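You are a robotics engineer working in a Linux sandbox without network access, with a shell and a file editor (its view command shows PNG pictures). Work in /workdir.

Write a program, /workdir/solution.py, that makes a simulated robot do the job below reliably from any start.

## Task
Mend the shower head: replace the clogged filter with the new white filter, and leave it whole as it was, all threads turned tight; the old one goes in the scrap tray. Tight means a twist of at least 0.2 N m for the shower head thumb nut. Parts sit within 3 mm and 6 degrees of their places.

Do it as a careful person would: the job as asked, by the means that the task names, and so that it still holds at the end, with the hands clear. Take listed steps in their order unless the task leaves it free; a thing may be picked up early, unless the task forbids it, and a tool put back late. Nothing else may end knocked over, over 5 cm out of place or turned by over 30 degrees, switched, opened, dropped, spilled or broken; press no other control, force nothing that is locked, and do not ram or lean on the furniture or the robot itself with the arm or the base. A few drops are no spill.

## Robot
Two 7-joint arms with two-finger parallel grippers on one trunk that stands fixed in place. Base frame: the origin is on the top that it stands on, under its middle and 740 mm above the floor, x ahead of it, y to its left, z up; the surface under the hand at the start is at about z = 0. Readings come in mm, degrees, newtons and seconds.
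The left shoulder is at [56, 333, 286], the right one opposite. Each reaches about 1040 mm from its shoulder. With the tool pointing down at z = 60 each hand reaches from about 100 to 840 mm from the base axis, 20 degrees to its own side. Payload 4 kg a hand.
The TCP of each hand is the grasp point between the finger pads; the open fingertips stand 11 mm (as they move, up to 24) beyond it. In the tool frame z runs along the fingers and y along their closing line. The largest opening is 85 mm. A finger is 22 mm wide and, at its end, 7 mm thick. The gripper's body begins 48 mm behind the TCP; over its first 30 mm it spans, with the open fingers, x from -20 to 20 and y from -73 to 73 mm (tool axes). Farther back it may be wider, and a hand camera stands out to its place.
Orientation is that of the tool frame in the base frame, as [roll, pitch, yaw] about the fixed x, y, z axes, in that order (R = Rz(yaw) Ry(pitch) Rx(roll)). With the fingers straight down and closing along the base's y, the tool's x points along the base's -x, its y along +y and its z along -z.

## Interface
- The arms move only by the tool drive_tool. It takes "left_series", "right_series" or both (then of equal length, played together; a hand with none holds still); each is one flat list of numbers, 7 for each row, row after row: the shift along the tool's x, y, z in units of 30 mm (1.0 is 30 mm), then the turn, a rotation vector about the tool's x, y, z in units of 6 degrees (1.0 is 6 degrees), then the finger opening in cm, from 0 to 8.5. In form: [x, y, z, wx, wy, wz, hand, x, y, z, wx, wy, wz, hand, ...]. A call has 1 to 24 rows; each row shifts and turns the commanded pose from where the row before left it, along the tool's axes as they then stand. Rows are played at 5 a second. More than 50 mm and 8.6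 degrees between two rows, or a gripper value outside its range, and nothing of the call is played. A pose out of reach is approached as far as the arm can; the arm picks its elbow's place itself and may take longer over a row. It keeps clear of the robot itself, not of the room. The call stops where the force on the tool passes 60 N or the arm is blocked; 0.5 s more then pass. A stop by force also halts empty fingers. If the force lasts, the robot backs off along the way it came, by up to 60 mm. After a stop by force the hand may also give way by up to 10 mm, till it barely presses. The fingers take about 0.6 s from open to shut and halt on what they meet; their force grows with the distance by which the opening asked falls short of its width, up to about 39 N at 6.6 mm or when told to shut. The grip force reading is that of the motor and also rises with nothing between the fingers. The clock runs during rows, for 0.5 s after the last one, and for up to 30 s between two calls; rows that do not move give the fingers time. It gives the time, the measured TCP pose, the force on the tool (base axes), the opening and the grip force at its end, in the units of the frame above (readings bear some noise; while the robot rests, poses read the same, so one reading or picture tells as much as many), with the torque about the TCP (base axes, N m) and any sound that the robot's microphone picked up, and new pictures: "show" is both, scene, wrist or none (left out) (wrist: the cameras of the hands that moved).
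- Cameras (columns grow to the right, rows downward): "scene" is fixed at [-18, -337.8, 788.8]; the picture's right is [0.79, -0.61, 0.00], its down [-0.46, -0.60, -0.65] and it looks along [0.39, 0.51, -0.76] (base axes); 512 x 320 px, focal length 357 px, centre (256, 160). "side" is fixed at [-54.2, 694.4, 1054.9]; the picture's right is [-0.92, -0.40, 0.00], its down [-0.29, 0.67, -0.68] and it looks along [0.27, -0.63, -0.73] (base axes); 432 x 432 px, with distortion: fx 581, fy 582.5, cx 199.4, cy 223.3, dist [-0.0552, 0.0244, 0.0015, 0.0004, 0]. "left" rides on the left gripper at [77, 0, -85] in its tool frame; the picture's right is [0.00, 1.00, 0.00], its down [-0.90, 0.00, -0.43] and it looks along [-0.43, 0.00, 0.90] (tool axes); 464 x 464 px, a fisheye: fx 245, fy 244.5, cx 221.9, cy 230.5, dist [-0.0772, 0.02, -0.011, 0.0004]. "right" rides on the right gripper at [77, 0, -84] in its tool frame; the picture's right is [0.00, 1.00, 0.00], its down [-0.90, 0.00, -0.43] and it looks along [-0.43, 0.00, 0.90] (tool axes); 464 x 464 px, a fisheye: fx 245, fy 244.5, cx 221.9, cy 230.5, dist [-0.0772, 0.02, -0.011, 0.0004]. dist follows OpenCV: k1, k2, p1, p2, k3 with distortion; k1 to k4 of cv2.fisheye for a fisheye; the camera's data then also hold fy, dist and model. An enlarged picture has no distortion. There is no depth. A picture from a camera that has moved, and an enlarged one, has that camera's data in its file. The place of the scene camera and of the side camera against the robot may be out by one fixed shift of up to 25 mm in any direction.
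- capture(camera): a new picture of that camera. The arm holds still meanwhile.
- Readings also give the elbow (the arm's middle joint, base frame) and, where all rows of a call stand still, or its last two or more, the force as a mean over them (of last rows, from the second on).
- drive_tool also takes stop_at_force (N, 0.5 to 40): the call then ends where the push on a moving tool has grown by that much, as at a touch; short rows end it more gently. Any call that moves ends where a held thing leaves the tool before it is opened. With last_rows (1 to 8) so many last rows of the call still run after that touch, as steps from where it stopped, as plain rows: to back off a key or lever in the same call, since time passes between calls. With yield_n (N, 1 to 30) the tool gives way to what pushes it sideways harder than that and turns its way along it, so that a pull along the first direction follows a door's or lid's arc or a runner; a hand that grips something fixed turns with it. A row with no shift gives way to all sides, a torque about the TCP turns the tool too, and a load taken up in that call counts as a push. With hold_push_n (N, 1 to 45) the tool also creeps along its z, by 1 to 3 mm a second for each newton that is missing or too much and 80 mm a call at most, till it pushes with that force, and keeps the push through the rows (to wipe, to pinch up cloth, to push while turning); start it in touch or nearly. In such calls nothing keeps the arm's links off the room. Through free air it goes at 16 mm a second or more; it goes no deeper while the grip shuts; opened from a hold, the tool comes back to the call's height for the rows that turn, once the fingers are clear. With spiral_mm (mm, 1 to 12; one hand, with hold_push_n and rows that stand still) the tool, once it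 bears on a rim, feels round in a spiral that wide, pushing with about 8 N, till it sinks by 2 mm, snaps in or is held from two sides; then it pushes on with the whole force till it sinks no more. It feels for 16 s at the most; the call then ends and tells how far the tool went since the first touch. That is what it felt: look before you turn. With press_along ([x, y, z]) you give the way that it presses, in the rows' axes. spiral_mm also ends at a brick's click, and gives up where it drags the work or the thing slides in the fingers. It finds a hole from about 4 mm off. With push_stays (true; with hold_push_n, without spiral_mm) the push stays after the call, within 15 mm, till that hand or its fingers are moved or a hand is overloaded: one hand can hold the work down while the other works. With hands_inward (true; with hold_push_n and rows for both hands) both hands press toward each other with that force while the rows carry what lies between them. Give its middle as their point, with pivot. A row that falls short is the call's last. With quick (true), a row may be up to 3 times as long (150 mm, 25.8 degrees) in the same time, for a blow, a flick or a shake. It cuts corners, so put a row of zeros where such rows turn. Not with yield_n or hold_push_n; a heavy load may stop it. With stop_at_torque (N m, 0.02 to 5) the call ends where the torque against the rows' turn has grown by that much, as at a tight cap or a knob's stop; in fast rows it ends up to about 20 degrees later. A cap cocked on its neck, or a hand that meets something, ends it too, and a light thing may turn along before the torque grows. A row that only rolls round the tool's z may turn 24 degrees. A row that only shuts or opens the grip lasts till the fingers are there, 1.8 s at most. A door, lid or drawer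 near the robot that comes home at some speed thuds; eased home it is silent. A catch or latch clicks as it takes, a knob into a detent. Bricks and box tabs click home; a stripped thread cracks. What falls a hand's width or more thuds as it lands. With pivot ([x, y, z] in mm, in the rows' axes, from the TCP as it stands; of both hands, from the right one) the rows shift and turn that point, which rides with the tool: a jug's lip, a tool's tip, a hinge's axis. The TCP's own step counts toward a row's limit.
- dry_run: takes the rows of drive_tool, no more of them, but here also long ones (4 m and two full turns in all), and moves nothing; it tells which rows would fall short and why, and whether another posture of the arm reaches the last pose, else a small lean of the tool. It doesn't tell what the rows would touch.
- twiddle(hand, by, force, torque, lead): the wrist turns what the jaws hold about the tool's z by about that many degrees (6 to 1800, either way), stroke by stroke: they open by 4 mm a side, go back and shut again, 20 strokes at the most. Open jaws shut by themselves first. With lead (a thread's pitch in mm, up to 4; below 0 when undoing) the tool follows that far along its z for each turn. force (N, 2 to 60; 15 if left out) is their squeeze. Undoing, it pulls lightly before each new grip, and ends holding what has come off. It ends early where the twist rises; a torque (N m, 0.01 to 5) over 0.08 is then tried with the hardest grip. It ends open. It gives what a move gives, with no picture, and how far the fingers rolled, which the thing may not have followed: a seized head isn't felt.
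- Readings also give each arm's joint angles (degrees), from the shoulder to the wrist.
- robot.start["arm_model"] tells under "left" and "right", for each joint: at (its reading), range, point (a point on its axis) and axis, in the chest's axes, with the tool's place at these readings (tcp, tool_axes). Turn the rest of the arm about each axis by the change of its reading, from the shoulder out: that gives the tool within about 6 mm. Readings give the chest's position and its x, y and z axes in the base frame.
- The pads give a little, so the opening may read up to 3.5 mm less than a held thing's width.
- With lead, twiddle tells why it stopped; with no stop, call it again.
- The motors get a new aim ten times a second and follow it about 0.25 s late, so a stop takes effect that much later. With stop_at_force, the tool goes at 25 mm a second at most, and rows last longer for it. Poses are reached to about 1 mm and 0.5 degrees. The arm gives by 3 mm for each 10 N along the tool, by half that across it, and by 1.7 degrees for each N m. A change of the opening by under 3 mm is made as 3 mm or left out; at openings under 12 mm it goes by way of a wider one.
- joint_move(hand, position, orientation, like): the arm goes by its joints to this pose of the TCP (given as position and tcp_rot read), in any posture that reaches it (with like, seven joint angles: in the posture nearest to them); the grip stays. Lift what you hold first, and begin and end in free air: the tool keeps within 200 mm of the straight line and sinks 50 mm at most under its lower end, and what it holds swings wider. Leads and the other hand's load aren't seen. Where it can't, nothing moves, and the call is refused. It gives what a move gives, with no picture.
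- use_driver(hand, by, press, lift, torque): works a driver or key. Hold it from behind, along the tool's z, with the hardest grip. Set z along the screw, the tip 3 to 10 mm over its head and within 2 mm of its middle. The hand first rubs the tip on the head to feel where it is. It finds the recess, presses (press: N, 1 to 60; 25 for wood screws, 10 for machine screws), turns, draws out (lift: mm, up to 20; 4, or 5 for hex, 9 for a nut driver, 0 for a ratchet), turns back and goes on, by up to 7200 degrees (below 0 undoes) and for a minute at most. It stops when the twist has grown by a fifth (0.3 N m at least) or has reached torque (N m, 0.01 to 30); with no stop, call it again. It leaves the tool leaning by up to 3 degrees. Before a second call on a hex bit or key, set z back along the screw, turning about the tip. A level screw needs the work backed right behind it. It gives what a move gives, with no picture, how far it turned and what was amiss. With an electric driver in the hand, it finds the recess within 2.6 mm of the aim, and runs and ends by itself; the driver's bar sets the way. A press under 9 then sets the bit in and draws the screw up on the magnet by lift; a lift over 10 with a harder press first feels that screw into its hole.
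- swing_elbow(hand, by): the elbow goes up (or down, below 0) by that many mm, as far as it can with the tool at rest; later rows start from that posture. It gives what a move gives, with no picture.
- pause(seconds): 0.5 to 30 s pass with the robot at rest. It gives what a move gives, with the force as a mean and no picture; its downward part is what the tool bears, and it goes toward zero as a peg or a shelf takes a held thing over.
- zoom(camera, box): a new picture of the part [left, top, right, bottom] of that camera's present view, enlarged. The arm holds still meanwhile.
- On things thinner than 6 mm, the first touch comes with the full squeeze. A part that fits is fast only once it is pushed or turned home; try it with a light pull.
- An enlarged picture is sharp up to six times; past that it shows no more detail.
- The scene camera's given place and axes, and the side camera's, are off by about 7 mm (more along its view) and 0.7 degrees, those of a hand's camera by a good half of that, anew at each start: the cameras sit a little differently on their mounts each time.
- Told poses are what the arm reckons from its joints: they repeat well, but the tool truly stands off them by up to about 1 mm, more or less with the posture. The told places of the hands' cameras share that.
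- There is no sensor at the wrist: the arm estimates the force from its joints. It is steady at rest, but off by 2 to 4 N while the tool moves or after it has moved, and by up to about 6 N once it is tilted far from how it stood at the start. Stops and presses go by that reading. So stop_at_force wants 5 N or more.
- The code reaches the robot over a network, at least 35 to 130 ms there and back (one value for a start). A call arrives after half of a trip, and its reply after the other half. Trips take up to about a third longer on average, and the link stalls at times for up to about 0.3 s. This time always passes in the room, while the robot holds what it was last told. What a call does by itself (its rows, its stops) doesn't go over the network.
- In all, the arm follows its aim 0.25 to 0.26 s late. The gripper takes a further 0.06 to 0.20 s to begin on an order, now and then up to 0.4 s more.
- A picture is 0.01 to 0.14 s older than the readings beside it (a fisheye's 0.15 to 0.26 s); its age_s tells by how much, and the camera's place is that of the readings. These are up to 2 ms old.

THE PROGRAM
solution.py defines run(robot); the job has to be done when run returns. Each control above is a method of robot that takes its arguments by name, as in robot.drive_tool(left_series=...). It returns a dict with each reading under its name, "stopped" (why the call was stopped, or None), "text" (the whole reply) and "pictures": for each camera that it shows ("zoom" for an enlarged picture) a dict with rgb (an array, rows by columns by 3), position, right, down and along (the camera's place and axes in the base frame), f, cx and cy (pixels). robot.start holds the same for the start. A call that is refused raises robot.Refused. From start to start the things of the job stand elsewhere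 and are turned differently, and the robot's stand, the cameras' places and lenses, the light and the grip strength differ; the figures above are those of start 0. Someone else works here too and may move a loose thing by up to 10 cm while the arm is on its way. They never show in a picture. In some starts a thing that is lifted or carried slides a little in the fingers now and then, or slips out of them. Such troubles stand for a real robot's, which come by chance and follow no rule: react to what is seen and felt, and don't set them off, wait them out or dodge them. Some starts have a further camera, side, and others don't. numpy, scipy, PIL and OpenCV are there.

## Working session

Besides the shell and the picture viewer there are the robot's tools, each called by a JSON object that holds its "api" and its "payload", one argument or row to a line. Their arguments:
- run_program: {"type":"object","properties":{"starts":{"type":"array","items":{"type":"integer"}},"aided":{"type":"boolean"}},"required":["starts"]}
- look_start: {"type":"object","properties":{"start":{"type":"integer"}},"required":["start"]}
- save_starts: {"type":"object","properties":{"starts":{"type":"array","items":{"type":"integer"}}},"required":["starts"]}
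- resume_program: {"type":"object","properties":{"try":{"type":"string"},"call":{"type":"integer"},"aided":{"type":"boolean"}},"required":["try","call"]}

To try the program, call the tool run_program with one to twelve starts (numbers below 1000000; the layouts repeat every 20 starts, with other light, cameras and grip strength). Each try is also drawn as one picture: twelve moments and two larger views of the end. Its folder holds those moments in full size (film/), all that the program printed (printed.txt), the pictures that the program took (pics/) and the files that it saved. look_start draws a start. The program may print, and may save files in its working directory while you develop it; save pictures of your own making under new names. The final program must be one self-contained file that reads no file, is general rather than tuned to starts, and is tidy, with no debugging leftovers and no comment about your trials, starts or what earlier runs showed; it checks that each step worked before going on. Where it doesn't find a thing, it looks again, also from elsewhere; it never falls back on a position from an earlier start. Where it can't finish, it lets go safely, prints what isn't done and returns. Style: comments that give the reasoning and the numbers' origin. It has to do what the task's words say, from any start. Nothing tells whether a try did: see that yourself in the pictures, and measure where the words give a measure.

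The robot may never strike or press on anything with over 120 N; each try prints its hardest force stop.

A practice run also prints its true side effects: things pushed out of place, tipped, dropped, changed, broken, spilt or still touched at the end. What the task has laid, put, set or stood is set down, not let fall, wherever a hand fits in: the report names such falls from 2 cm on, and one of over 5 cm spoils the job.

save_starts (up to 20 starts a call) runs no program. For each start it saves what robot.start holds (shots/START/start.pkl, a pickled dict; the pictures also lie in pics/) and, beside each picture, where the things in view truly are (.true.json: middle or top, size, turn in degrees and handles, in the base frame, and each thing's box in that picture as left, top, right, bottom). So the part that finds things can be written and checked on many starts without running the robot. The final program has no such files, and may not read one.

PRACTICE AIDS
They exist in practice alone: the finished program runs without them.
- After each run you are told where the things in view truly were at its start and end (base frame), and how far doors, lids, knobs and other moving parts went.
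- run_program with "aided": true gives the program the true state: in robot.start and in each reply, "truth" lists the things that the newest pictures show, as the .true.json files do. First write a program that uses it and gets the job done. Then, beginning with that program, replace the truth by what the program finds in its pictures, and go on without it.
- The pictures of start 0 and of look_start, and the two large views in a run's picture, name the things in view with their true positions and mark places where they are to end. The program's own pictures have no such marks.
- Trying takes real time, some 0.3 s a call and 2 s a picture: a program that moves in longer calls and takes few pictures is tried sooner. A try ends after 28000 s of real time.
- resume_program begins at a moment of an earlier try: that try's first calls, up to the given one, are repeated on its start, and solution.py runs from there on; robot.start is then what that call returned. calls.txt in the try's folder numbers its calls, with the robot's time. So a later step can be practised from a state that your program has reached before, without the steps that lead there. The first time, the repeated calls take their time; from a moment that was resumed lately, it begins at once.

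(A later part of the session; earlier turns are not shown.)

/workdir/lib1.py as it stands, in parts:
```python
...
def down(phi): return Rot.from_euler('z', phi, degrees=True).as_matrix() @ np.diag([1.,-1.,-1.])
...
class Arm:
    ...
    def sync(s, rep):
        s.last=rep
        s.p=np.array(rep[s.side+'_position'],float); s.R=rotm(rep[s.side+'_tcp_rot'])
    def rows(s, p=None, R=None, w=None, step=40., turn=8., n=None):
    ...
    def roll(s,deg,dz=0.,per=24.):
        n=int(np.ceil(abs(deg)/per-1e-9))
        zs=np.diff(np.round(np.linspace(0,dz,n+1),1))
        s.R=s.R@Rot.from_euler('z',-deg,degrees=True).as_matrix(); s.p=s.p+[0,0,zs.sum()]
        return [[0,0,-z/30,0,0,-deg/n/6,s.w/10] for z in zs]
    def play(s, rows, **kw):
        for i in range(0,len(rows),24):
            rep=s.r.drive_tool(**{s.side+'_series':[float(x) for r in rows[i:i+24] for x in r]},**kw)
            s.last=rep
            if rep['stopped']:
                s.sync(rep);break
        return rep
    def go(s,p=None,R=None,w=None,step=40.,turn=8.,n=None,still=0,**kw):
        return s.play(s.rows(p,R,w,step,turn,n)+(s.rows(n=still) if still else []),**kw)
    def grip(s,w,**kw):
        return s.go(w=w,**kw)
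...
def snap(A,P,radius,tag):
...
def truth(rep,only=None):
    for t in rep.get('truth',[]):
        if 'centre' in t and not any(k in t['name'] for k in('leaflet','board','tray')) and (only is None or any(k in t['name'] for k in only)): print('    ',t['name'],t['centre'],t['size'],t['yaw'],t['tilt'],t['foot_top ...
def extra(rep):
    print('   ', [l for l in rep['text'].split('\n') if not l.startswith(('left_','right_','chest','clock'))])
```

View /workdir/pics/a.png

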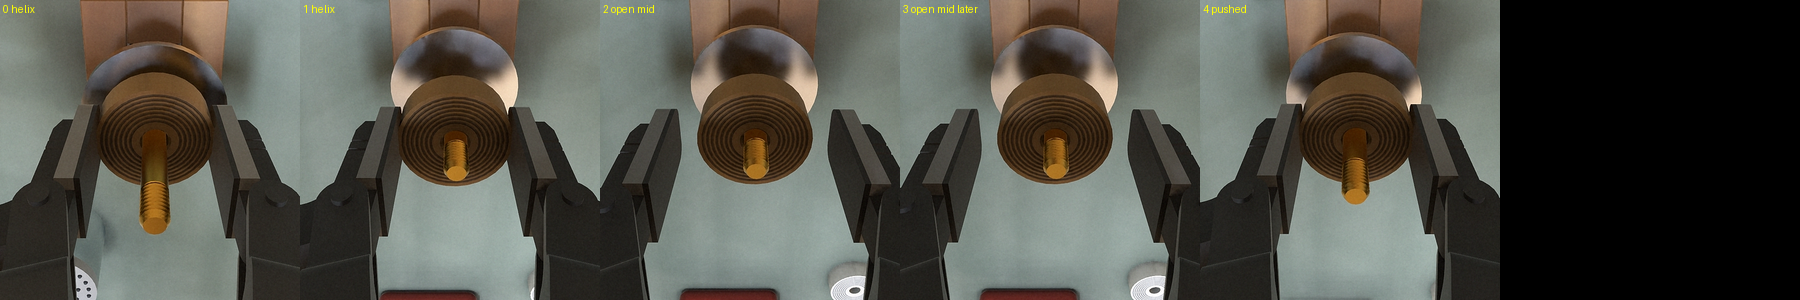

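View /workdir/runs/008_start7/film.png

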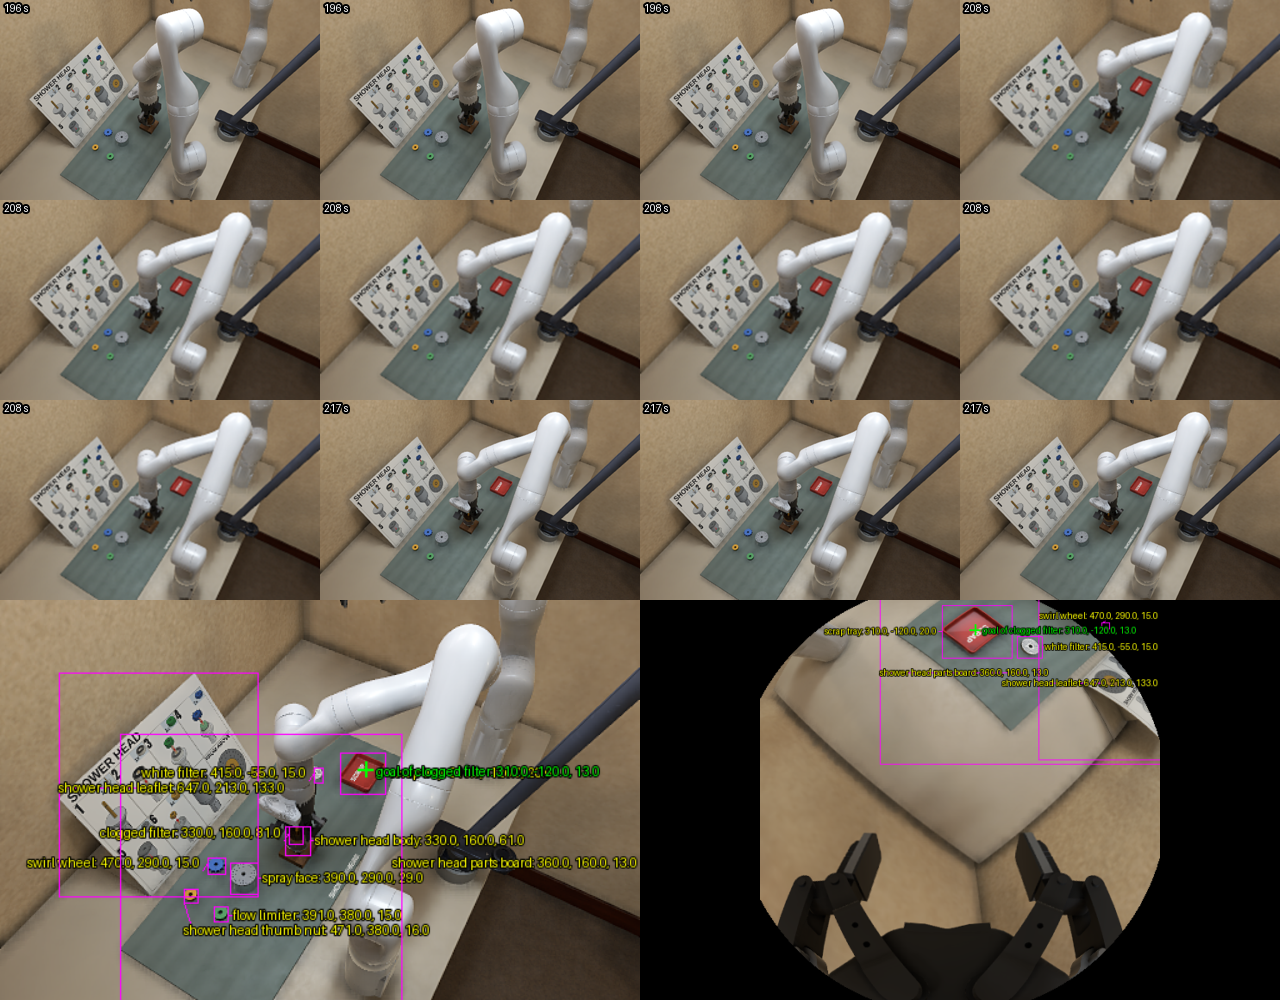

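```bash
cd /workdir && cat > t8.py <<'EOF'
def find(rep,key):
    for t in rep['truth']:
        if key in t['name'] and 'centre' in t: return t
def settle(A,p):
    A.go(p,step=25,still=1)
    e=np.array(A.last['left_position'])-p
    if np.abs(e).max()>0.5: A.go(A.p-e,still=1)
def run(robot):
    T={t['name']:t for t in robot.start['truth']}
    A=Arm(robot,'left')
    H=np.array(T['shower head thumb nut']['centre']); top=H+[0,0,7]
    mode=0 if H[1]<135 else 1 if H[1]<185 else 2
    print('H',H,'mode',mode)
    def see(tag):
        rep=snap(A,A.p-[0,0,12],32,tag);truth(rep,['nut','body'])
    def mz(tag):
        r=A.last;print(tag,'t',r['clock'],'yaw',r['left_tcp_rot'][2],'z',r['left_position'][2],'cmdz',round(A.p[2],1),'M',r['left_moment'],'F',r['left_contact_force'],r.get('left_mean force'),'w',r['left_width'],r['left_grip_force'],r['stopped'] or '',[k for k in r if 'sound' in k or 'heard' in k])
    rep=robot.joint_move(hand='left',position=[H[0],H[1]+20,330],orientation=[180,0,0]);A.sync(rep)
    A.go([H[0],H[1],160],down(0),w=36,still=1)
    A.play(A.roll(-150)+A.rows(n=1))
    settle(A,np.array([H[0],H[1],127.5]));A.grip(18);A.go(n=3);mz('shut');print(A.last['text'])
    for i in range(10):
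        A.play(A.roll(2)+A.rows(n=2));mz('loosen')
    see('loosened')
    A.play(A.roll(220,0.8))
    for i in range(11):
        A.play(A.rows(w=36)+A.roll(-240)+A.rows(w=20))
        A.play(A.roll(240,0.8 if i<10 else 0))
    see('free')
    z0=A.p[2]
    A.go(A.p+[0,0,12],step=4,still=3);mz('up');see('up')
    A.go(A.p+[[0,1.5,0],[1,0,0],[0,0,0]][mode],still=1)
    for i in range(8):
        A.go(A.p-[0,0,8 if i==0 else 1],step=2,still=3);mz('down')
    see('down')
    if mode<2:
        for i in range(14):
            if i: 
                A.play(A.rows(w=36)+A.rows(A.p+[0,0,1.5 if i==1 else 0])+A.roll(240)+A.rows(w=20)+A.rows(n=2));mz('shut')
            rep=A.play(A.roll(-240,-0.8,per=24 if i<8 else 12),stop_at_torque=0.3 if i<8 else 0.15);mz('turn');extra(rep)
            st=rep['stopped']
            see('screw %d'%i)
            if st and i>=8: break
        A.grip(16);A.go(n=3);mz('hard')
        for i in range(20 if mode==0 else 8):
            rep=A.play(A.roll(-2)+A.rows(n=2));mz('more');extra(rep)
            if i%4==3: see('more')
        A.grip(36);A.go(n=3);mz('open');see('open')
    else:
        for i in range(9):
            if i: 
                A.play(A.rows(w=36)+A.rows(A.p+[0,0,1.5 if i==1 else 0])+A.roll(240)+A.rows(w=20)+A.rows(n=2));mz('shut')
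            rep=A.play(A.roll(-240,-0.8),stop_at_torque=0.3);mz('turn');extra(rep)
            see('screw %d'%i)
        A.play(A.rows(w=36)+A.roll(150))
        for i in range(3):
            rep=robot.twiddle(hand='left',by=720,torque=0.35,lead=1.25);A.sync(rep);A.w=rep['left_width'];mz('twiddle');print(rep['text']);see('tw')
    A.grip(36)
    A.play(A.roll(60));A.grip(18);A.go(n=3);mz('shut')
    for i in range(10):
        A.play(A.roll(2)+A.rows(n=2));mz('loosen')
    see('loosened')
    A.grip(40);A.go(A.p+[0,0,50],still=1);rep=snap(A,top,42,'end');truth(rep)
EOF
cat lib1.py t8.py > solution.py; python - <<'EOF'
import json,glob
for i in range(20):
    t=json.load(open(glob.glob(f'/workdir/shots/{i}/**/*right*.true.json',recursive=True)[0]))
    t=t if isinstance(t,list) else t.get('things',t)
    print(i,[(x['name'][-10:],x.get('centre')) for x in t if 'nut' in x['name'] or 'white' in x['name']])
EOF
```

```text
0 [('ite filter', [459.0, -40.0, 15.0]), (' thumb nut', [330.0, 110.0, 108.0])]
1 [('ite filter', [433.0, -13.0, 15.0]), (' thumb nut', [330.0, 210.0, 108.0])]
2 [('ite filter', [400.0, -111.0, 15.0]), (' thumb nut', [330.0, 110.0, 108.0])]
3 [('ite filter', [347.0, -28.0, 15.0]), (' thumb nut', [330.0, 160.0, 108.0])]
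4 [('ite filter', [468.0, -30.0, 15.0]), (' thumb nut', [330.0, 160.0, 108.0])]
5 [('ite filter', [343.0, -36.0, 15.0]), (' thumb nut', [280.0, 160.0, 108.0])]
6 [('ite filter', [329.0, -7.0, 15.0]), (' thumb nut', [330.0, 160.0, 108.0])]
7 [('ite filter', [415.0, -55.0, 15.0]), (' thumb nut', [330.0, 160.0, 108.0])]
8 [('ite filter', [421.0, -9.0, 15.0]), (' thumb nut', [330.0, 160.0, 108.0])]
9 [('ite filter', [399.0, -68.0, 15.0]), (' thumb nut', [280.0, 110.0, 108.0])]
10 [('ite filter', [450.0, 42.0, 15.0]), (' thumb nut', [330.0, 210.0, 108.0])]
11 [('ite filter', [416.0, -36.0, 15.0]), (' thumb nut', [330.0, 110.0, 108.0])]
12 [('ite filter', [401.0, -64.0, 15.0]), (' thumb nut', [330.0, 160.0, 108.0])]
13 [('ite filter', [338.0, -10.0, 15.0]), (' thumb nut', [330.0, 160.0, 108.0])]
14 [('ite filter', [307.0, -82.0, 15.0]), (' thumb nut', [280.0, 110.0, 108.0])]
15 [('ite filter', [403.0, -73.0, 15.0]), (' thumb nut', [330.0, 110.0, 108.0])]
16 [('ite filter', [465.0, 0.0, 15.0]), (' thumb nut', [330.0, 160.0, 108.0])]
17 [('ite filter', [428.0, -5.0, 15.0]), (' thumb nut', [330.0, 160.0, 108.0])]
18 [('ite filter', [270.0, -72.0, 15.0]), (' thumb nut', [280.0, 110.0, 108.0])]
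19 [('ite filter', [320.0, 68.0, 15.0]), (' thumb nut', [330.0, 260.0, 108.0])]
```

{"api": "run_program", "payload": {
  "starts": [2,7,10],
  "aided": true
}}

```text
start 2: the program ran to its end; ended at 293 s after 134 calls; force stops 0; side effects: none; picture: runs/009_start2/film.png
truly, at the start (base frame, mm): white filter middle [400.0, -111.0, 15.0], turned -39.0 degrees; spray face middle [330.0, 110.0, 81.0], turned -90.0 degrees; shower head thumb nut middle [330.0, 110.0, 108.0], turned -90.0 degrees; scrap tray top [310.0, -170.0, 13.0], turned -90.0 degrees; shower head body middle [330.0, 110.0, 61.0], turned -90.0 degrees; shower head parts board middle [360.0, 110.0, 13.0], turned -90.0 degrees; shower head leaflet middle [639.0, 123.0, 133.0], turned -91.0 degrees; scrap tray middle [310.0, -170.0, 20.0], turned -90.0 degrees
truly, at the end (base frame, mm): white filter middle [399.0, -111.0, 15.0], turned -39.0 degrees; spray face middle [330.0, 110.0, 81.0], turned -86.0 degrees; shower head thumb nut middle [330.0, 110.0, 108.0], turned -7.0 degrees; scrap tray top [309.0, -170.0, 13.0], turned -90.0 degrees; shower head body middle [330.0, 110.0, 61.0], turned -87.0 degrees; shower head parts board middle [360.0, 110.0, 13.0], turned -90.0 degrees; shower head leaflet middle [639.0, 123.0, 133.0], turned -91.0 degrees; scrap tray middle [309.0, -170.0, 20.0], turned -90.0 degrees
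4 z 125.0 cmdz 125.0 M [0.12, 0.16, 0.21] F [1.1, -0.4, 0.5] [1.32, -0.81, 0.49] w 26.8 39.5  []
    ["left joints allow a turn about the tool's z of: [320.0, -190.0]", 'head pan, tilt: [-8.2, 59.6]']
     shower head thumb nut [329.0, 111.0, 108.0] [27.0, 27.0, 14.0] -14.0 0 [101.0, 115.0]
     shower head body [330.0, 111.0, 61.0] [56.0, 56.0, 103.0] -94.0 0 [9.0, 112.0]
open t 273.0 yaw 26.9 z 124.9 cmdz 125.0 M [0.04, 0.15, 0.01] F [0.7, 0.2, 0.4] [0.7, 0.26, 0.4] w 36.4 0.1  []
     shower head thumb nut [330.0, 110.0, 108.0] [27.0, 27.0, 14.0] -13.0 0 [101.0, 115.0]
     shower head body [330.0, 110.0, 61.0] [56.0, 56.0, 103.0] -93.0 0 [9.0, 112.0]
shut t 278.2 yaw 87.1 z 125.3 cmdz 125.0 M [0.42, 0.19, 0.09] F [0.4, -1.4, 1.1] [0.49, -1.44, 1.29] w 26.4 39.3  []
loosen t 279.4 yaw 88.9 z 125.3 cmdz 125.0 M [0.22, -0.03, 0.09] F [-0.2, -1.9, 1.5] [-0.2, -1.96, 1.57] w 26.4 39.1  []
loosen t 280.6 yaw 90.9 z 125.3 cmdz 125.0 M [0.04, 0.04, -0.03] F [0.9, -1.8, 0.9] [0.84, -1.85, 1.02] w 26.4 39.3  []
loosen t 281.8 yaw 93.1 z 125.3 cmdz 125.0 M [0.27, 0.14, -0.01] F [0.6, -1.6, 0.9] [0.72, -1.58, 1.15] w 26.4 39.1  []
loosen t 282.9 yaw 94.9 z 125.2 cmdz 125.0 M [0.18, 0.3, 0.05] F [-0.5, -0.6, 0.5] [-0.43, -0.49, 0.5] w 26.4 38.5  []
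loosen t 284.1 yaw 96.9 z 125.1 cmdz 125.0 M [-0.05, 0.04, 0.09] F [-0.5, 0.7, -0.1] [-0.42, 0.42, -0.08] w 26.0 37.8  []
loosen t 285.3 yaw 99.0 z 125.1 cmdz 125.0 M [-0.22, 0.19, 0.09] F [-0.3, 1.0, -1.0] [-0.58, 0.79, -1.02] w 25.2 34.4  []
loosen t 286.4 yaw 100.8 z 125.0 cmdz 125.0 M [-0.02, 0.08, 0.03] F [1.1, -1.1, -0.8] [1.04, -1.08, -0.86] w 25.2 34.0  []
loosen t 287.6 yaw 102.8 z 125.1 cmdz 125.0 M [0.12, 0.25, -0.03] F [0.7, -1.7, -0.2] [0.7, -1.59, -0.12] w 25.2 34.5  []
loosen t 288.8 yaw 104.9 z 125.0 cmdz 125.0 M [0.08, 0.11, -0.08] F [-0.5, -3.3, 1.3] [-0.19, -3.18, 1.28] w 24.8 33.6  []
loosen t 290.1 yaw 106.6 z 125.0 cmdz 125.0 M [0.35, -0.02, -0.1] F [-2.7, -1.1, 1.2] [-1.53, -1.87, 1.07] w 24.8 33.6  []
     shower head thumb nut [330.0, 110.0, 108.0] [27.0, 27.0, 14.0] -6.0 0 [101.0, 115.0]
     shower head body [330.0, 110.0, 61.0] [56.0, 56.0, 103.0] -86.0 0 [9.0, 112.0]
     white filter [399.0, -111.0, 15.0] [40.0, 38.0, 12.0] -39.0 0 [9.0, 21.0]
     spray face [330.0, 110.0, 81.0] [56.0, 55.0, 40.0] -86.0 0 [61.0, 101.0]
     shower head thumb nut [330.0, 110.0, 108.0] [27.0, 27.0, 14.0] -7.0 0 [101.0, 115.0]
     shower head body [330.0, 110.0, 61.0] [56.0, 56.0, 103.0] -87.0 0 [9.0, 112.0]

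start 7: the program ran to its end; ended at 264 s after 115 calls; force stops 0; side effects: none; picture: runs/009_start7/film.png
truly, at the start (base frame, mm): white filter middle [415.0, -55.0, 15.0], turned -5.0 degrees; spray face middle [330.0, 160.0, 81.0], turned -90.0 degrees; shower head thumb nut middle [330.0, 160.0, 108.0], turned -90.0 degrees; scrap tray top [310.0, -120.0, 13.0], turned -90.0 degrees; shower head body middle [330.0, 160.0, 61.0], turned -90.0 degrees; scrap tray middle [310.0, -120.0, 20.0], turned -90.0 degrees; shower head parts board middle [360.0, 160.0, 13.0], turned -90.0 degrees; shower head leaflet middle [647.0, 213.0, 133.0], turned -90.0 degrees
truly, at the end (base frame, mm): white filter middle [415.0, -55.0, 15.0], turned -5.0 degrees; spray face middle [330.0, 160.0, 81.0], turned -89.0 degrees; shower head thumb nut middle [330.0, 160.0, 109.0], turned 62.0 degrees; scrap tray top [310.0, -120.0, 13.0], turned -90.0 degrees; shower head body middle [330.0, 160.0, 61.0], turned -87.0 degrees; shower head parts board middle [360.0, 160.0, 13.0], turned -90.0 degrees; scrap tray middle [310.0, -120.0, 20.0], turned -90.0 degrees; shower head leaflet middle [647.0, 213.0, 133.0], turned -90.0 degrees
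 158.7 z 126.0 cmdz 126.0 M [-0.07, -0.13, 0.29] F [-0.8, 0.4, -2.1] [-0.76, 0.3, -2.07] w 24.8 45.4  []
    ["left joints allow a turn about the tool's z of: [360.0, -70.0]"]
     shower head thumb nut [330.0, 161.0, 109.0] [27.0, 27.0, 14.0] 46.0 0 [102.0, 116.0]
     shower head body [330.0, 161.0, 61.0] [56.0, 56.0, 103.0] -92.0 0 [9.0, 112.0]
open t 243.9 yaw 158.7 z 126.0 cmdz 126.0 M [-0.08, -0.14, 0.3] F [-0.8, 0.5, -2.3] [-0.77, 0.54, -2.31] w 35.6 0.0  []
     shower head thumb nut [330.0, 161.0, 109.0] [27.0, 27.0, 14.0] 46.0 0 [102.0, 116.0]
     shower head body [330.0, 161.0, 61.0] [56.0, 56.0, 103.0] -92.0 0 [9.0, 112.0]
shut t 249.1 yaw -141.3 z 126.0 cmdz 126.0 M [-0.06, -0.04, 0.32] F [-0.7, 0.4, -0.1] [-0.77, 0.34, -0.11] w 26.6 37.2  []
loosen t 250.3 yaw -139.1 z 126.0 cmdz 126.0 M [-0.04, 0.02, 0.26] F [-1.2, 0.1, -0.3] [-1.15, -0.04, -0.18] w 26.6 36.9  []
loosen t 251.5 yaw -137.3 z 126.0 cmdz 126.0 M [-0.01, -0.03, 0.34] F [-1.0, 0.8, -0.1] [-1.1, 0.72, -0.08] w 26.6 37.2  []
loosen t 252.8 yaw -135.3 z 126.0 cmdz 126.0 M [0.1, 0.0, 0.28] F [-1.0, 0.4, 0.0] [-1.02, 0.38, 0.04] w 26.6 37.0  []
loosen t 254.0 yaw -133.1 z 126.0 cmdz 126.0 M [-0.04, -0.09, 0.31] F [-1.7, 0.6, -0.3] [-1.64, 0.63, -0.4] w 26.6 36.8  []
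loosen t 255.2 yaw -131.3 z 126.0 cmdz 126.0 M [-0.12, -0.11, 0.27] F [-1.4, 0.7, -0.1] [-1.43, 0.76, -0.07] w 26.6 37.1  []
loosen t 256.5 yaw -129.0 z 126.0 cmdz 126.0 M [-0.11, -0.14, 0.31] F [-1.7, 1.0, -0.1] [-1.8, 0.93, 0.12] w 26.6 37.3  []
loosen t 257.8 yaw -127.2 z 126.0 cmdz 126.0 M [-0.21, -0.1, 0.22] F [-0.8, 1.3, 0.2] [-0.98, 1.18, 0.3] w 26.6 37.2  []
loosen t 259.0 yaw -126.7 z 126.0 cmdz 126.0 M [-0.3, -0.07, 0.22] F [-1.4, -0.6, 0.5] [-1.1, -0.46, 0.47] w 26.6 37.3  []
loosen t 260.2 yaw -126.7 z 126.0 cmdz 126.0 M [-0.36, -0.23, 0.22] F [0.0, -0.6, 0.3] [-0.05, -0.79, 0.3] w 26.3 37.4  []
loosen t 261.5 yaw -126.2 z 126.4 cmdz 126.0 M [-0.39, -0.25, 0.2] F [0.6, -1.0, 0.0] [0.62, -1.18, -0.03] w 26.3 37.0  []
     shower head thumb nut [330.0, 162.0, 109.0] [27.0, 27.0, 14.0] 62.0 1 [102.0, 117.0]
     shower head body [330.0, 161.0, 61.0] [56.0, 56.0, 103.0] -87.0 1 [9.0, 113.0]
     white filter [415.0, -55.0, 15.0] [40.0, 38.0, 12.0] -5.0 0 [9.0, 21.0]
     spray face [330.0, 160.0, 81.0] [56.0, 55.0, 40.0] -89.0 0 [61.0, 101.0]
     shower head thumb nut [330.0, 160.0, 109.0] [27.0, 27.0, 14.0] 62.0 0 [102.0, 116.0]
     shower head body [330.0, 160.0, 61.0] [56.0, 56.0, 103.0] -87.0 0 [9.0, 112.0]

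start 10: the program ran to its end; ended at 282 s after 105 calls; force stops 0; side effects: none; picture: runs/009_start10/film.png
truly, at the start (base frame, mm): white filter middle [450.0, 42.0, 15.0], turned -34.0 degrees; spray face middle [330.0, 210.0, 81.0], turned -90.0 degrees; shower head thumb nut middle [330.0, 210.0, 108.0], turned -90.0 degrees; scrap tray top [310.0, -70.0, 13.0], turned -90.0 degrees; scrap tray middle [310.0, -70.0, 20.0], turned -90.0 degrees; shower head leaflet middle [637.0, 210.0, 133.0], turned -90.0 degrees; shower head body middle [330.0, 210.0, 61.0], turned -90.0 degrees; shower head parts board middle [360.0, 210.0, 13.0], turned -90.0 degrees
truly, at the end (base frame, mm): white filter middle [450.0, 42.0, 15.0], turned -34.0 degrees; spray face middle [331.0, 210.0, 81.0], turned -87.0 degrees; shower head thumb nut middle [330.0, 209.0, 108.0], turned -122.0 degrees; scrap tray top [310.0, -70.0, 13.0], turned -90.0 degrees; shower head body middle [330.0, 209.0, 61.0], turned -87.0 degrees; shower head parts board middle [360.0, 210.0, 13.0], turned -90.0 degrees; shower head leaflet middle [637.0, 210.0, 133.0], turned -90.0 degrees; scrap tray middle [310.0, -70.0, 20.0], turned -90.0 degrees
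on: [376.0, -3.4, 373.8]
right_tcp_rot: [-180.0, 0.1, 180.0]
right_contact_force: [-0.1, 0.0, -1.4]
right_mean force: [-0.12, 0.01, -1.42]
right_moment: [-0.04, -0.01, 0.06]
right_width: 85.1
right_grip_force: 0.0
right_joint angles: [48.7, 19.3, 4.4, 70.7, -1.5, 90.0, 135.6]
right_elbow: [156.1, -229.1, 683.0]
chest position: [-0.2, 0.2, 285.8]
chest axes: [[1.0, 0.0, 0.0], [0.0, 1.0, 0.0], [0.0, 0.0, 1.0]]
fingers rolled: 2.0
strokes: 2
stopped: the twist at the wrist rose to the torque asked for
     shower head thumb nut [330.0, 210.0, 108.0] [27.0, 27.0, 14.0] -131.0 0 [101.0, 115.0]
     shower head body [330.0, 210.0, 61.0] [56.0, 56.0, 103.0] -93.0 0 [9.0, 112.0]
shut t 267.1 yaw 39.2 z 128.1 cmdz 127.7 M [0.17, -0.17, 0.16] F [-1.6, -0.9, 0.7] [-1.57, -0.79, 0.71] w 26.3 40.9  []
loosen t 268.4 yaw 41.3 z 128.1 cmdz 127.7 M [-0.1, -0.03, 0.11] F [-1.7, 1.0, -0.1] [-1.78, 0.88, 0.01] w 26.3 41.4  []
loosen t 269.8 yaw 43.1 z 128.0 cmdz 127.7 M [-0.08, 0.29, 0.02] F [1.0, 0.7, 2.2] [1.07, 1.03, 2.08] w 26.3 40.9  []
loosen t 271.0 yaw 45.1 z 128.0 cmdz 127.7 M [-0.07, 0.2, 0.02] F [1.5, 0.4, 1.5] [1.46, 0.48, 1.57] w 26.3 40.6  []
loosen t 272.3 yaw 46.6 z 128.0 cmdz 127.7 M [0.25, 0.13, -0.32] F [0.3, -1.8, 1.0] [0.38, -1.48, 0.86] w 26.3 41.9  []
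loosen t 273.6 yaw 48.3 z 128.0 cmdz 127.7 M [0.13, -0.17, -0.43] F [-1.9, 0.2, 1.4] [-1.9, 0.19, 1.35] w 26.3 42.2  []
loosen t 274.8 yaw 50.2 z 128.0 cmdz 127.7 M [0.07, 0.0, -0.4] F [-1.0, 0.5, 1.2] [-0.95, 0.61, 1.32] w 26.9 41.7  []
loosen t 276.0 yaw 52.2 z 128.0 cmdz 127.7 M [0.09, 0.33, -0.32] F [1.0, 0.4, 2.3] [0.99, 0.35, 2.2] w 26.9 41.8  []
loosen t 277.3 yaw 54.7 z 128.0 cmdz 127.7 M [-0.08, 0.18, -0.32] F [0.0, 1.2, 1.5] [-0.31, 1.32, 1.37] w 26.9 41.4  []
loosen t 278.5 yaw 56.6 z 128.0 cmdz 127.7 M [0.02, 0.08, -0.24] F [-0.3, 0.2, 1.9] [-0.32, 0.13, 1.9] w 26.9 41.7  []
loosen t 279.8 yaw 58.5 z 128.0 cmdz 127.7 M [0.28, -0.17, -0.17] F [-4.1, -0.2, 0.5] [-3.23, -1.78, 0.87] w 26.9 41.7  []
     shower head thumb nut [330.0, 209.0, 108.0] [27.0, 27.0, 14.0] -122.0 0 [101.0, 115.0]
     shower head body [330.0, 209.0, 61.0] [56.0, 56.0, 103.0] -86.0 0 [9.0, 112.0]
     white filter [450.0, 42.0, 15.0] [40.0, 38.0, 12.0] -34.0 0 [9.0, 21.0]
     spray face [331.0, 210.0, 81.0] [56.0, 55.0, 40.0] -87.0 0 [61.0, 101.0]
     shower head thumb nut [330.0, 209.0, 108.0] [27.0, 27.0, 14.0] -122.0 0 [101.0, 115.0]
     shower head body [330.0, 209.0, 61.0] [56.0, 56.0, 103.0] -87.0 0 [9.0, 112.0]
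```

```bash
cd /workdir && grep -v "joints allow\|head body\|^right_\|^chest" runs/009_start2/printed.txt | cut -c1-190 | head -150
```

```text
H [330. 110. 108.] mode 0
shut t 18.6 yaw -149.8 z 127.1 cmdz 127.8 M [0.29, -0.14, 0.03] F [-0.3, -1.8, 1.9] [-0.34, -1.91, 1.76] w 26.0 39.3  []
clock: 18.6
left_position: [330.0, 110.6, 127.1]
left_tcp_rot: [179.9, -0.1, -149.8]
left_contact_force: [-0.3, -1.8, 1.9]
left_mean force: [-0.34, -1.91, 1.76]
left_moment: [0.29, -0.14, 0.03]
left_width: 26.0
left_grip_force: 39.3
left_joint angles: [-10.3, 52.0, -83.0, 118.2, 57.4, 67.9, 50.8]
left_elbow: [379.9, 399.0, 549.9]
head pan, tilt: [-8.2, 59.6]
loosen t 19.8 yaw -148.0 z 127.0 cmdz 127.8 M [0.3, 0.05, -0.01] F [-0.4, -0.8, 1.7] [-0.22, -1.09, 1.83] w 26.0 39.1  []
loosen t 21.0 yaw -146.3 z 127.0 cmdz 127.8 M [0.27, 0.16, -0.22] F [-2.2, -0.2, 1.5] [-1.86, -0.2, 1.57] w 26.0 38.9  []
loosen t 22.1 yaw -144.2 z 126.9 cmdz 127.8 M [0.32, 0.09, -0.22] F [-0.3, -1.5, 1.5] [-0.47, -1.12, 1.48] w 26.0 38.6  []
loosen t 23.3 yaw -142.2 z 126.9 cmdz 127.8 M [0.07, 0.01, -0.11] F [0.1, -0.6, 2.7] [0.22, -0.65, 2.74] w 26.0 38.2  []
loosen t 24.4 yaw -140.1 z 126.9 cmdz 127.8 M [-0.15, 0.1, -0.1] F [0.7, 0.2, 2.7] [0.91, 0.13, 2.31] w 26.0 38.3  []
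loosen t 25.6 yaw -138.0 z 126.9 cmdz 127.8 M [0.05, 0.01, 0.03] F [0.5, -0.3, 2.0] [0.5, -0.29, 1.97] w 26.0 38.4  []
loosen t 26.8 yaw -136.1 z 126.9 cmdz 127.8 M [0.08, 0.26, 0.11] F [1.3, -0.5, 3.3] [1.38, -0.5, 3.09] w 26.0 38.4  []
loosen t 27.9 yaw -133.9 z 126.9 cmdz 127.8 M [0.05, 0.37, 0.07] F [2.1, -0.3, 2.2] [1.94, -0.29, 2.27] w 26.0 38.4  []
loosen t 29.1 yaw -132.3 z 126.9 cmdz 127.8 M [0.01, 0.11, -0.03] F [1.0, -0.1, 2.8] [1.0, -0.01, 2.92] w 26.0 38.2  []
loosen t 30.3 yaw -130.0 z 126.9 cmdz 127.8 M [0.03, 0.22, -0.09] F [1.5, 0.0, 1.7] [1.5, -0.08, 1.69] w 26.0 38.6  []
     shower head thumb nut [330.0, 110.0, 108.0] [27.0, 27.0, 14.0] -70.0 0 [101.0, 115.0]
     shower head thumb nut [331.0, 112.0, 116.0] [27.0, 27.0, 14.0] -100.0 1 [109.0, 123.0]
up t 130.0 yaw 89.8 z 148.3 cmdz 148.6 M [-0.08, 0.06, -0.04] F [0.9, 0.4, 1.2] [0.5, 0.01, 0.57] w 26.4 38.6  []
     shower head thumb nut [331.0, 111.0, 128.0] [27.0, 27.0, 14.0] -100.0 1 [120.0, 135.0]
down t 133.0 yaw 89.9 z 140.2 cmdz 140.6 M [0.05, 0.03, -0.02] F [1.2, -0.2, 1.9] [1.27, -0.22, 1.8] w 26.4 38.6  []
down t 134.4 yaw 89.9 z 139.7 cmdz 139.6 M [0.09, -0.03, 0.02] F [0.6, -0.4, 3.3] [0.58, -0.3, 3.32] w 26.4 38.4  []
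down t 135.8 yaw 89.9 z 139.7 cmdz 138.6 M [0.1, -0.02, 0.02] F [0.4, -0.2, 5.3] [0.39, -0.15, 5.22] w 26.4 38.0  []
down t 137.1 yaw 89.9 z 139.7 cmdz 137.6 M [0.07, -0.03, 0.03] F [-0.2, 0.2, 7.8] [-0.1, 0.13, 7.83] w 26.4 38.0  []
down t 138.5 yaw 89.9 z 139.7 cmdz 136.6 M [0.09, 0.0, 0.03] F [-0.6, 0.3, 10.5] [-0.52, 0.31, 10.51] w 26.4 38.6  []
down t 139.9 yaw 89.9 z 139.7 cmdz 135.6 M [0.07, 0.05, 0.03] F [-0.8, 0.7, 12.8] [-0.86, 0.56, 12.97] w 26.4 38.5  []
down t 141.2 yaw 89.8 z 135.7 cmdz 134.6 M [0.17, -0.08, 0.07] F [-0.3, -0.5, 5.8] [-0.2, -0.31, 6.18] w 25.2 33.8  []
down t 142.6 yaw 89.9 z 135.7 cmdz 133.6 M [0.2, -0.09, 0.07] F [-0.7, -0.1, 7.5] [-0.63, 0.09, 7.53] w 25.2 34.3  []
     shower head thumb nut [331.0, 112.0, 116.0] [27.0, 27.0, 14.0] -115.0 15 [105.0, 128.0]
turn t 146.5 yaw -149.8 z 136.1 cmdz 132.8 M [-0.03, 0.2, 0.06] F [0.3, -1.2, 9.8] None w 25.2 33.8  []
     shower head thumb nut [330.0, 110.0, 117.0] [27.0, 27.0, 14.0] 5.0 15 [105.0, 128.0]
shut t 153.0 yaw 90.0 z 134.2 cmdz 134.3 M [0.05, 0.11, 0.21] F [1.3, -0.8, 0.9] [1.1, -0.86, 1.01] w 26.8 39.0  []
turn t 156.4 yaw -150.0 z 133.8 cmdz 133.5 M [0.02, 0.01, 0.12] F [-0.1, -1.3, 2.4] None w 26.4 37.3  []
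     shower head thumb nut [333.0, 112.0, 115.0] [27.0, 27.0, 14.0] 131.0 2 [108.0, 123.0]
shut t 162.4 yaw 90.1 z 133.8 cmdz 133.5 M [-0.03, -0.04, 0.04] F [-1.4, -0.4, 3.0] [-1.21, -0.71, 2.77] w 26.8 39.0  []
turn t 166.4 yaw -149.9 z 133.6 cmdz 132.7 M [-0.23, -0.12, 0.12] F [0.6, -0.1, 1.9] None w 26.8 38.7  []
     shower head thumb nut [332.0, 111.0, 114.0] [27.0, 27.0, 14.0] -111.0 2 [107.0, 122.0]
shut t 172.3 yaw 89.9 z 131.9 cmdz 132.7 M [0.21, -0.1, 0.02] F [0.1, -2.1, 0.8] [0.34, -1.92, 0.8] w 25.2 24.3  []
turn t 177.1 yaw -150.0 z 131.7 cmdz 131.9 M [0.09, -0.08, 0.18] F [1.5, -2.7, -0.1] None w 24.8 24.0  []
     shower head thumb nut [332.0, 111.0, 114.0] [27.0, 27.0, 14.0] 8.0 1 [106.0, 121.0]
shut t 182.3 yaw 90.1 z 131.1 cmdz 131.9 M [0.17, 0.23, 0.03] F [1.3, -0.7, 1.3] [1.48, -0.61, 1.32] w 26.4 38.7  []
turn t 186.9 yaw -149.9 z 130.4 cmdz 131.1 M [-0.32, -0.02, 0.0] F [2.1, -0.4, 1.0] None w 26.0 36.7  []
     shower head thumb nut [332.0, 112.0, 113.0] [27.0, 27.0, 14.0] 133.0 2 [105.0, 120.0]
shut t 193.2 yaw 90.2 z 130.6 cmdz 131.1 M [0.09, 0.39, 0.08] F [0.2, -0.4, 0.4] [1.19, -0.35, -0.29] w 26.8 38.5  []
turn t 196.5 yaw -150.1 z 130.1 cmdz 130.3 M [-0.1, -0.01, 0.18] F [1.3, -0.9, 2.0] None w 26.8 38.7  []
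     shower head thumb nut [333.0, 112.0, 112.0] [27.0, 27.0, 14.0] -107.0 2 [104.0, 120.0]
shut t 202.4 yaw 90.2 z 129.8 cmdz 130.3 M [-0.27, 0.28, 0.03] F [1.8, -0.2, 0.9] [1.65, -0.16, 0.83] w 24.8 24.2  []
turn t 206.2 yaw -150.1 z 129.3 cmdz 129.5 M [0.0, 0.14, 0.1] F [1.9, -1.3, 3.0] None w 24.8 23.5  []
     shower head thumb nut [333.0, 112.0, 111.0] [27.0, 27.0, 14.0] 8.0 2 [103.0, 118.0]
shut t 211.4 yaw 89.9 z 128.8 cmdz 129.5 M [-0.04, -0.01, 0.0] F [0.1, -0.2, 1.7] [0.31, -0.3, 1.6] w 26.8 38.7  []
turn t 216.3 yaw -150.0 z 128.1 cmdz 128.7 M [0.05, 0.04, 0.13] F [2.1, -0.9, 0.7] None w 26.0 37.1  []
     shower head thumb nut [332.0, 112.0, 110.0] [27.0, 27.0, 14.0] 133.0 2 [103.0, 117.0]
shut t 221.9 yaw 90.0 z 128.3 cmdz 128.7 M [0.09, 0.04, 0.15] F [1.2, -1.2, 0.3] [1.29, -1.2, 0.4] w 26.8 38.8  []
turn t 226.5 yaw -150.1 z 128.1 cmdz 127.9 M [-0.19, 0.0, 0.05] F [0.9, -3.4, 1.1] None w 26.8 38.6  []
     shower head thumb nut [332.0, 112.0, 109.0] [27.0, 27.0, 14.0] -108.0 2 [102.0, 117.0]
shut t 232.3 yaw 90.0 z 128.1 cmdz 127.9 M [0.1, 0.22, 0.15] F [1.0, 0.3, 2.6] [0.96, 0.26, 2.06] w 25.2 29.8  []
turn t 236.9 yaw -150.4 z 127.5 cmdz 127.1 M [-0.03, 0.09, 0.19] F [0.4, -1.4, 3.2] None w 25.2 30.1  []
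     shower head thumb nut [331.0, 111.0, 108.0] [27.0, 27.0, 14.0] 8.0 1 [101.0, 115.0]
shut t 243.7 yaw 90.2 z 126.6 cmdz 127.1 M [-0.09, 0.39, 0.08] F [1.7, 0.0, -0.5] [1.61, -0.06, -0.51] w 26.8 38.8  []
turn t 245.0 yaw 67.1 z 125.0 cmdz 125.0 M [-0.06, 0.23, 0.0] F [1.4, -1.3, 1.5] None w 26.4 39.6 stopped in row 3 (left hand): the torque grew by the amount asked; the commanded pose is now
     shower head thumb nut [330.0, 110.0, 108.0] [27.0, 27.0, 14.0] 12.0 0 [101.0, 115.0]
hard t 247.0 yaw 67.2 z 125.0 cmdz 125.0 M [0.0, 0.19, 0.02] F [1.6, -1.0, 1.5] [1.48, -1.05, 1.57] w 26.4 39.9  []
more t 248.2 yaw 65.2 z 125.0 cmdz 125.0 M [0.06, 0.07, -0.02] F [1.3, -0.3, 0.7] [1.26, -0.28, 0.86] w 26.4 40.4  []
more t 249.3 yaw 63.0 z 125.0 cmdz 125.0 M [-0.1, 0.06, 0.06] F [1.2, 0.2, 1.0] [1.27, 0.08, 1.17] w 26.4 39.8  []
more t 250.5 yaw 61.4 z 125.0 cmdz 125.0 M [-0.09, 0.28, 0.25] F [1.9, 0.1, 1.2] [2.0, 0.12, 1.25] w 26.4 39.4  []
more t 251.7 yaw 59.4 z 125.0 cmdz 125.0 M [-0.11, 0.15, 0.24] F [1.3, 0.8, 1.0] [1.27, 0.75, 0.99] w 26.4 39.5  []
     shower head thumb nut [330.0, 110.0, 108.0] [27.0, 27.0, 14.0] 4.0 0 [101.0, 115.0]
more t 252.9 yaw 57.4 z 125.0 cmdz 125.0 M [-0.17, 0.22, 0.35] F [1.2, 0.6, -0.3] [1.09, 0.55, -0.09] w 26.4 39.4  []
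more t 254.1 yaw 55.5 z 125.0 cmdz 125.0 M [-0.11, 0.09, 0.31] F [1.3, 0.3, -0.5] [1.24, 0.21, -0.53] w 26.4 40.0  []
more t 255.2 yaw 53.4 z 125.0 cmdz 125.0 M [-0.1, 0.01, 0.23] F [0.9, -0.1, 0.6] [0.87, -0.23, 0.56] w 26.4 39.3  []
more t 256.4 yaw 51.4 z 125.0 cmdz 125.0 M [-0.08, -0.1, 0.35] F [0.5, -0.5, 0.1] [0.53, -0.52, 0.22] w 26.4 39.6  []
     shower head thumb nut [330.0, 111.0, 108.0] [27.0, 27.0, 14.0] -4.0 0 [101.0, 115.0]
more t 257.6 yaw 49.6 z 125.0 cmdz 125.0 M [0.02, -0.08, 0.4] F [0.3, -1.3, 0.5] [0.12, -1.46, 0.57] w 26.4 39.4  []
more t 258.8 yaw 47.8 z 125.0 cmdz 125.0 M [-0.02, 0.04, 0.35] F [0.3, -0.6, 0.0] [0.37, -0.57, 0.08] w 26.4 39.5  []
more t 259.9 yaw 45.7 z 125.0 cmdz 125.0 M [0.05, -0.14, 0.41] F [-0.8, -0.5, 0.5] [-0.84, -0.77, 0.44] w 26.4 39.7  []
more t 261.1 yaw 43.6 z 125.0 cmdz 125.0 M [0.08, -0.01, 0.53] F [0.2, -1.0, 0.9] [-0.02, -1.03, 0.97] w 26.4 39.9  []
     shower head thumb nut [330.0, 111.0, 108.0] [27.0, 27.0, 14.0] -12.0 0 [101.0, 115.0]
more t 262.4 yaw 41.8 z 125.0 cmdz 125.0 M [-0.1, -0.08, 0.63] F [0.3, -0.2, 1.1] [0.4, -0.29, 1.18] w 26.4 39.5  []
more t 263.5 yaw 39.9 z 124.9 cmdz 125.0 M [0.03, -0.11, 0.66] F [0.0, -0.8, 0.4] [-0.14, -0.86, 0.51] w 26.4 40.2  []
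more t 264.7 yaw 37.6 z 125.0 cmdz 125.0 M [-0.07, -0.2, 0.53] F [-0.8, 0.1, 0.2] [-0.71, -0.08, 0.18] w 26.8 39.8  []
more t 265.9 yaw 35.7 z 125.0 cmdz 125.0 M [-0.18, 0.07, 0.39] F [0.5, 0.4, 1.0] [0.68, 0.31, 1.18] w 26.8 39.8  []
     shower head thumb nut [330.0, 111.0, 108.0] [27.0, 27.0, 14.0] -14.0 0 [101.0, 115.0]
more t 267.1 yaw 33.6 z 125.0 cmdz 125.0 M [-0.2, 0.2, 0.36] F [2.5, 0.4, 0.5] [2.28, 0.21, 0.4] w 26.8 39.6  []
more t 268.3 yaw 31.4 z 124.9 cmdz 125.0 M [-0.18, 0.1, 0.44] F [2.8, 0.4, -0.4] [3.55, 0.3, -0.38] w 26.8 39.8  []
more t 269.4 yaw 29.7 z 125.0 cmdz 125.0 M [-0.02, 0.13, 0.4] F [3.9, -0.2, -0.2] [3.67, -0.14, 0.01] w 26.8 39.9  []
more t 270.6 yaw 27.4 z 125.0 cmdz 125.0 M [0.12, 0.16, 0.21] F [1.1, -0.4, 0.5] [1.32, -0.81, 0.49] w 26.8 39.5  []
     shower head thumb nut [329.0, 111.0, 108.0] [27.0, 27.0, 14.0] -14.0 0 [101.0, 115.0]
open t 273.0 yaw 26.9 z 124.9 cmdz 125.0 M [0.04, 0.15, 0.01] F [0.7, 0.2, 0.4] [0.7, 0.26, 0.4] w 36.4 0.1  []
     shower head thumb nut [330.0, 110.0, 108.0] [27.0, 27.0, 14.0] -13.0 0 [101.0, 115.0]
shut t 278.2 yaw 87.1 z 125.3 cmdz 125.0 M [0.42, 0.19, 0.09] F [0.4, -1.4, 1.1] [0.49, -1.44, 1.29] w 26.4 39.3  []
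loosen t 279.4 yaw 88.9 z 125.3 cmdz 125.0 M [0.22, -0.03, 0.09] F [-0.2, -1.9, 1.5] [-0.2, -1.96, 1.57] w 26.4 39.1  []
loosen t 280.6 yaw 90.9 z 125.3 cmdz 125.0 M [0.04, 0.04, -0.03] F [0.9, -1.8, 0.9] [0.84, -1.85, 1.02] w 26.4 39.3  []
loosen t 281.8 yaw 93.1 z 125.3 cmdz 125.0 M [0.27, 0.14, -0.01] F [0.6, -1.6, 0.9] [0.72, -1.58, 1.15] w 26.4 39.1  []
loosen t 282.9 yaw 94.9 z 125.2 cmdz 125.0 M [0.18, 0.3, 0.05] F [-0.5, -0.6, 0.5] [-0.43, -0.49, 0.5] w 26.4 38.5  []
loosen t 284.1 yaw 96.9 z 125.1 cmdz 125.0 M [-0.05, 0.04, 0.09] F [-0.5, 0.7, -0.1] [-0.42, 0.42, -0.08] w 26.0 37.8  []
loosen t 285.3 yaw 99.0 z 125.1 cmdz 125.0 M [-0.22, 0.19, 0.09] F [-0.3, 1.0, -1.0] [-0.58, 0.79, -1.02] w 25.2 34.4  []
loosen t 286.4 yaw 100.8 z 125.0 cmdz 125.0 M [-0.02, 0.08, 0.03] F [1.1, -1.1, -0.8] [1.04, -1.08, -0.86] w 25.2 34.0  []
loosen t 287.6 yaw 102.8 z 125.1 cmdz 125.0 M [0.12, 0.25, -0.03] F [0.7, -1.7, -0.2] [0.7, -1.59, -0.12] w 25.2 34.5  []
loosen t 288.8 yaw 104.9 z 125.0 cmdz 125.0 M [0.08, 0.11, -0.08] F [-0.5, -3.3, 1.3] [-0.19, -3.18, 1.28] w 24.8 33.6  []
loosen t 290.1 yaw 106.6 z 125.0 cmdz 125.0 M [0.35, -0.02, -0.1] F [-2.7, -1.1, 1.2] [-1.53, -1.87, 1.07] w 24.8 33.6  []
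     shower head thumb nut [330.0, 110.0, 108.0] [27.0, 27.0, 14.0] -6.0 0 [101.0, 115.0]
     white filter [399.0, -111.0, 15.0] [40.0, 38.0, 12.0] -39.0 0 [9.0, 21.0]
     spray face [330.0, 110.0, 81.0] [56.0, 55.0, 40.0] -86.0 0 [61.0, 101.0]
     shower head thumb nut [330.0, 110.0, 108.0] [27.0, 27.0, 14.0] -7.0 0 [101.0, 115.0]
```

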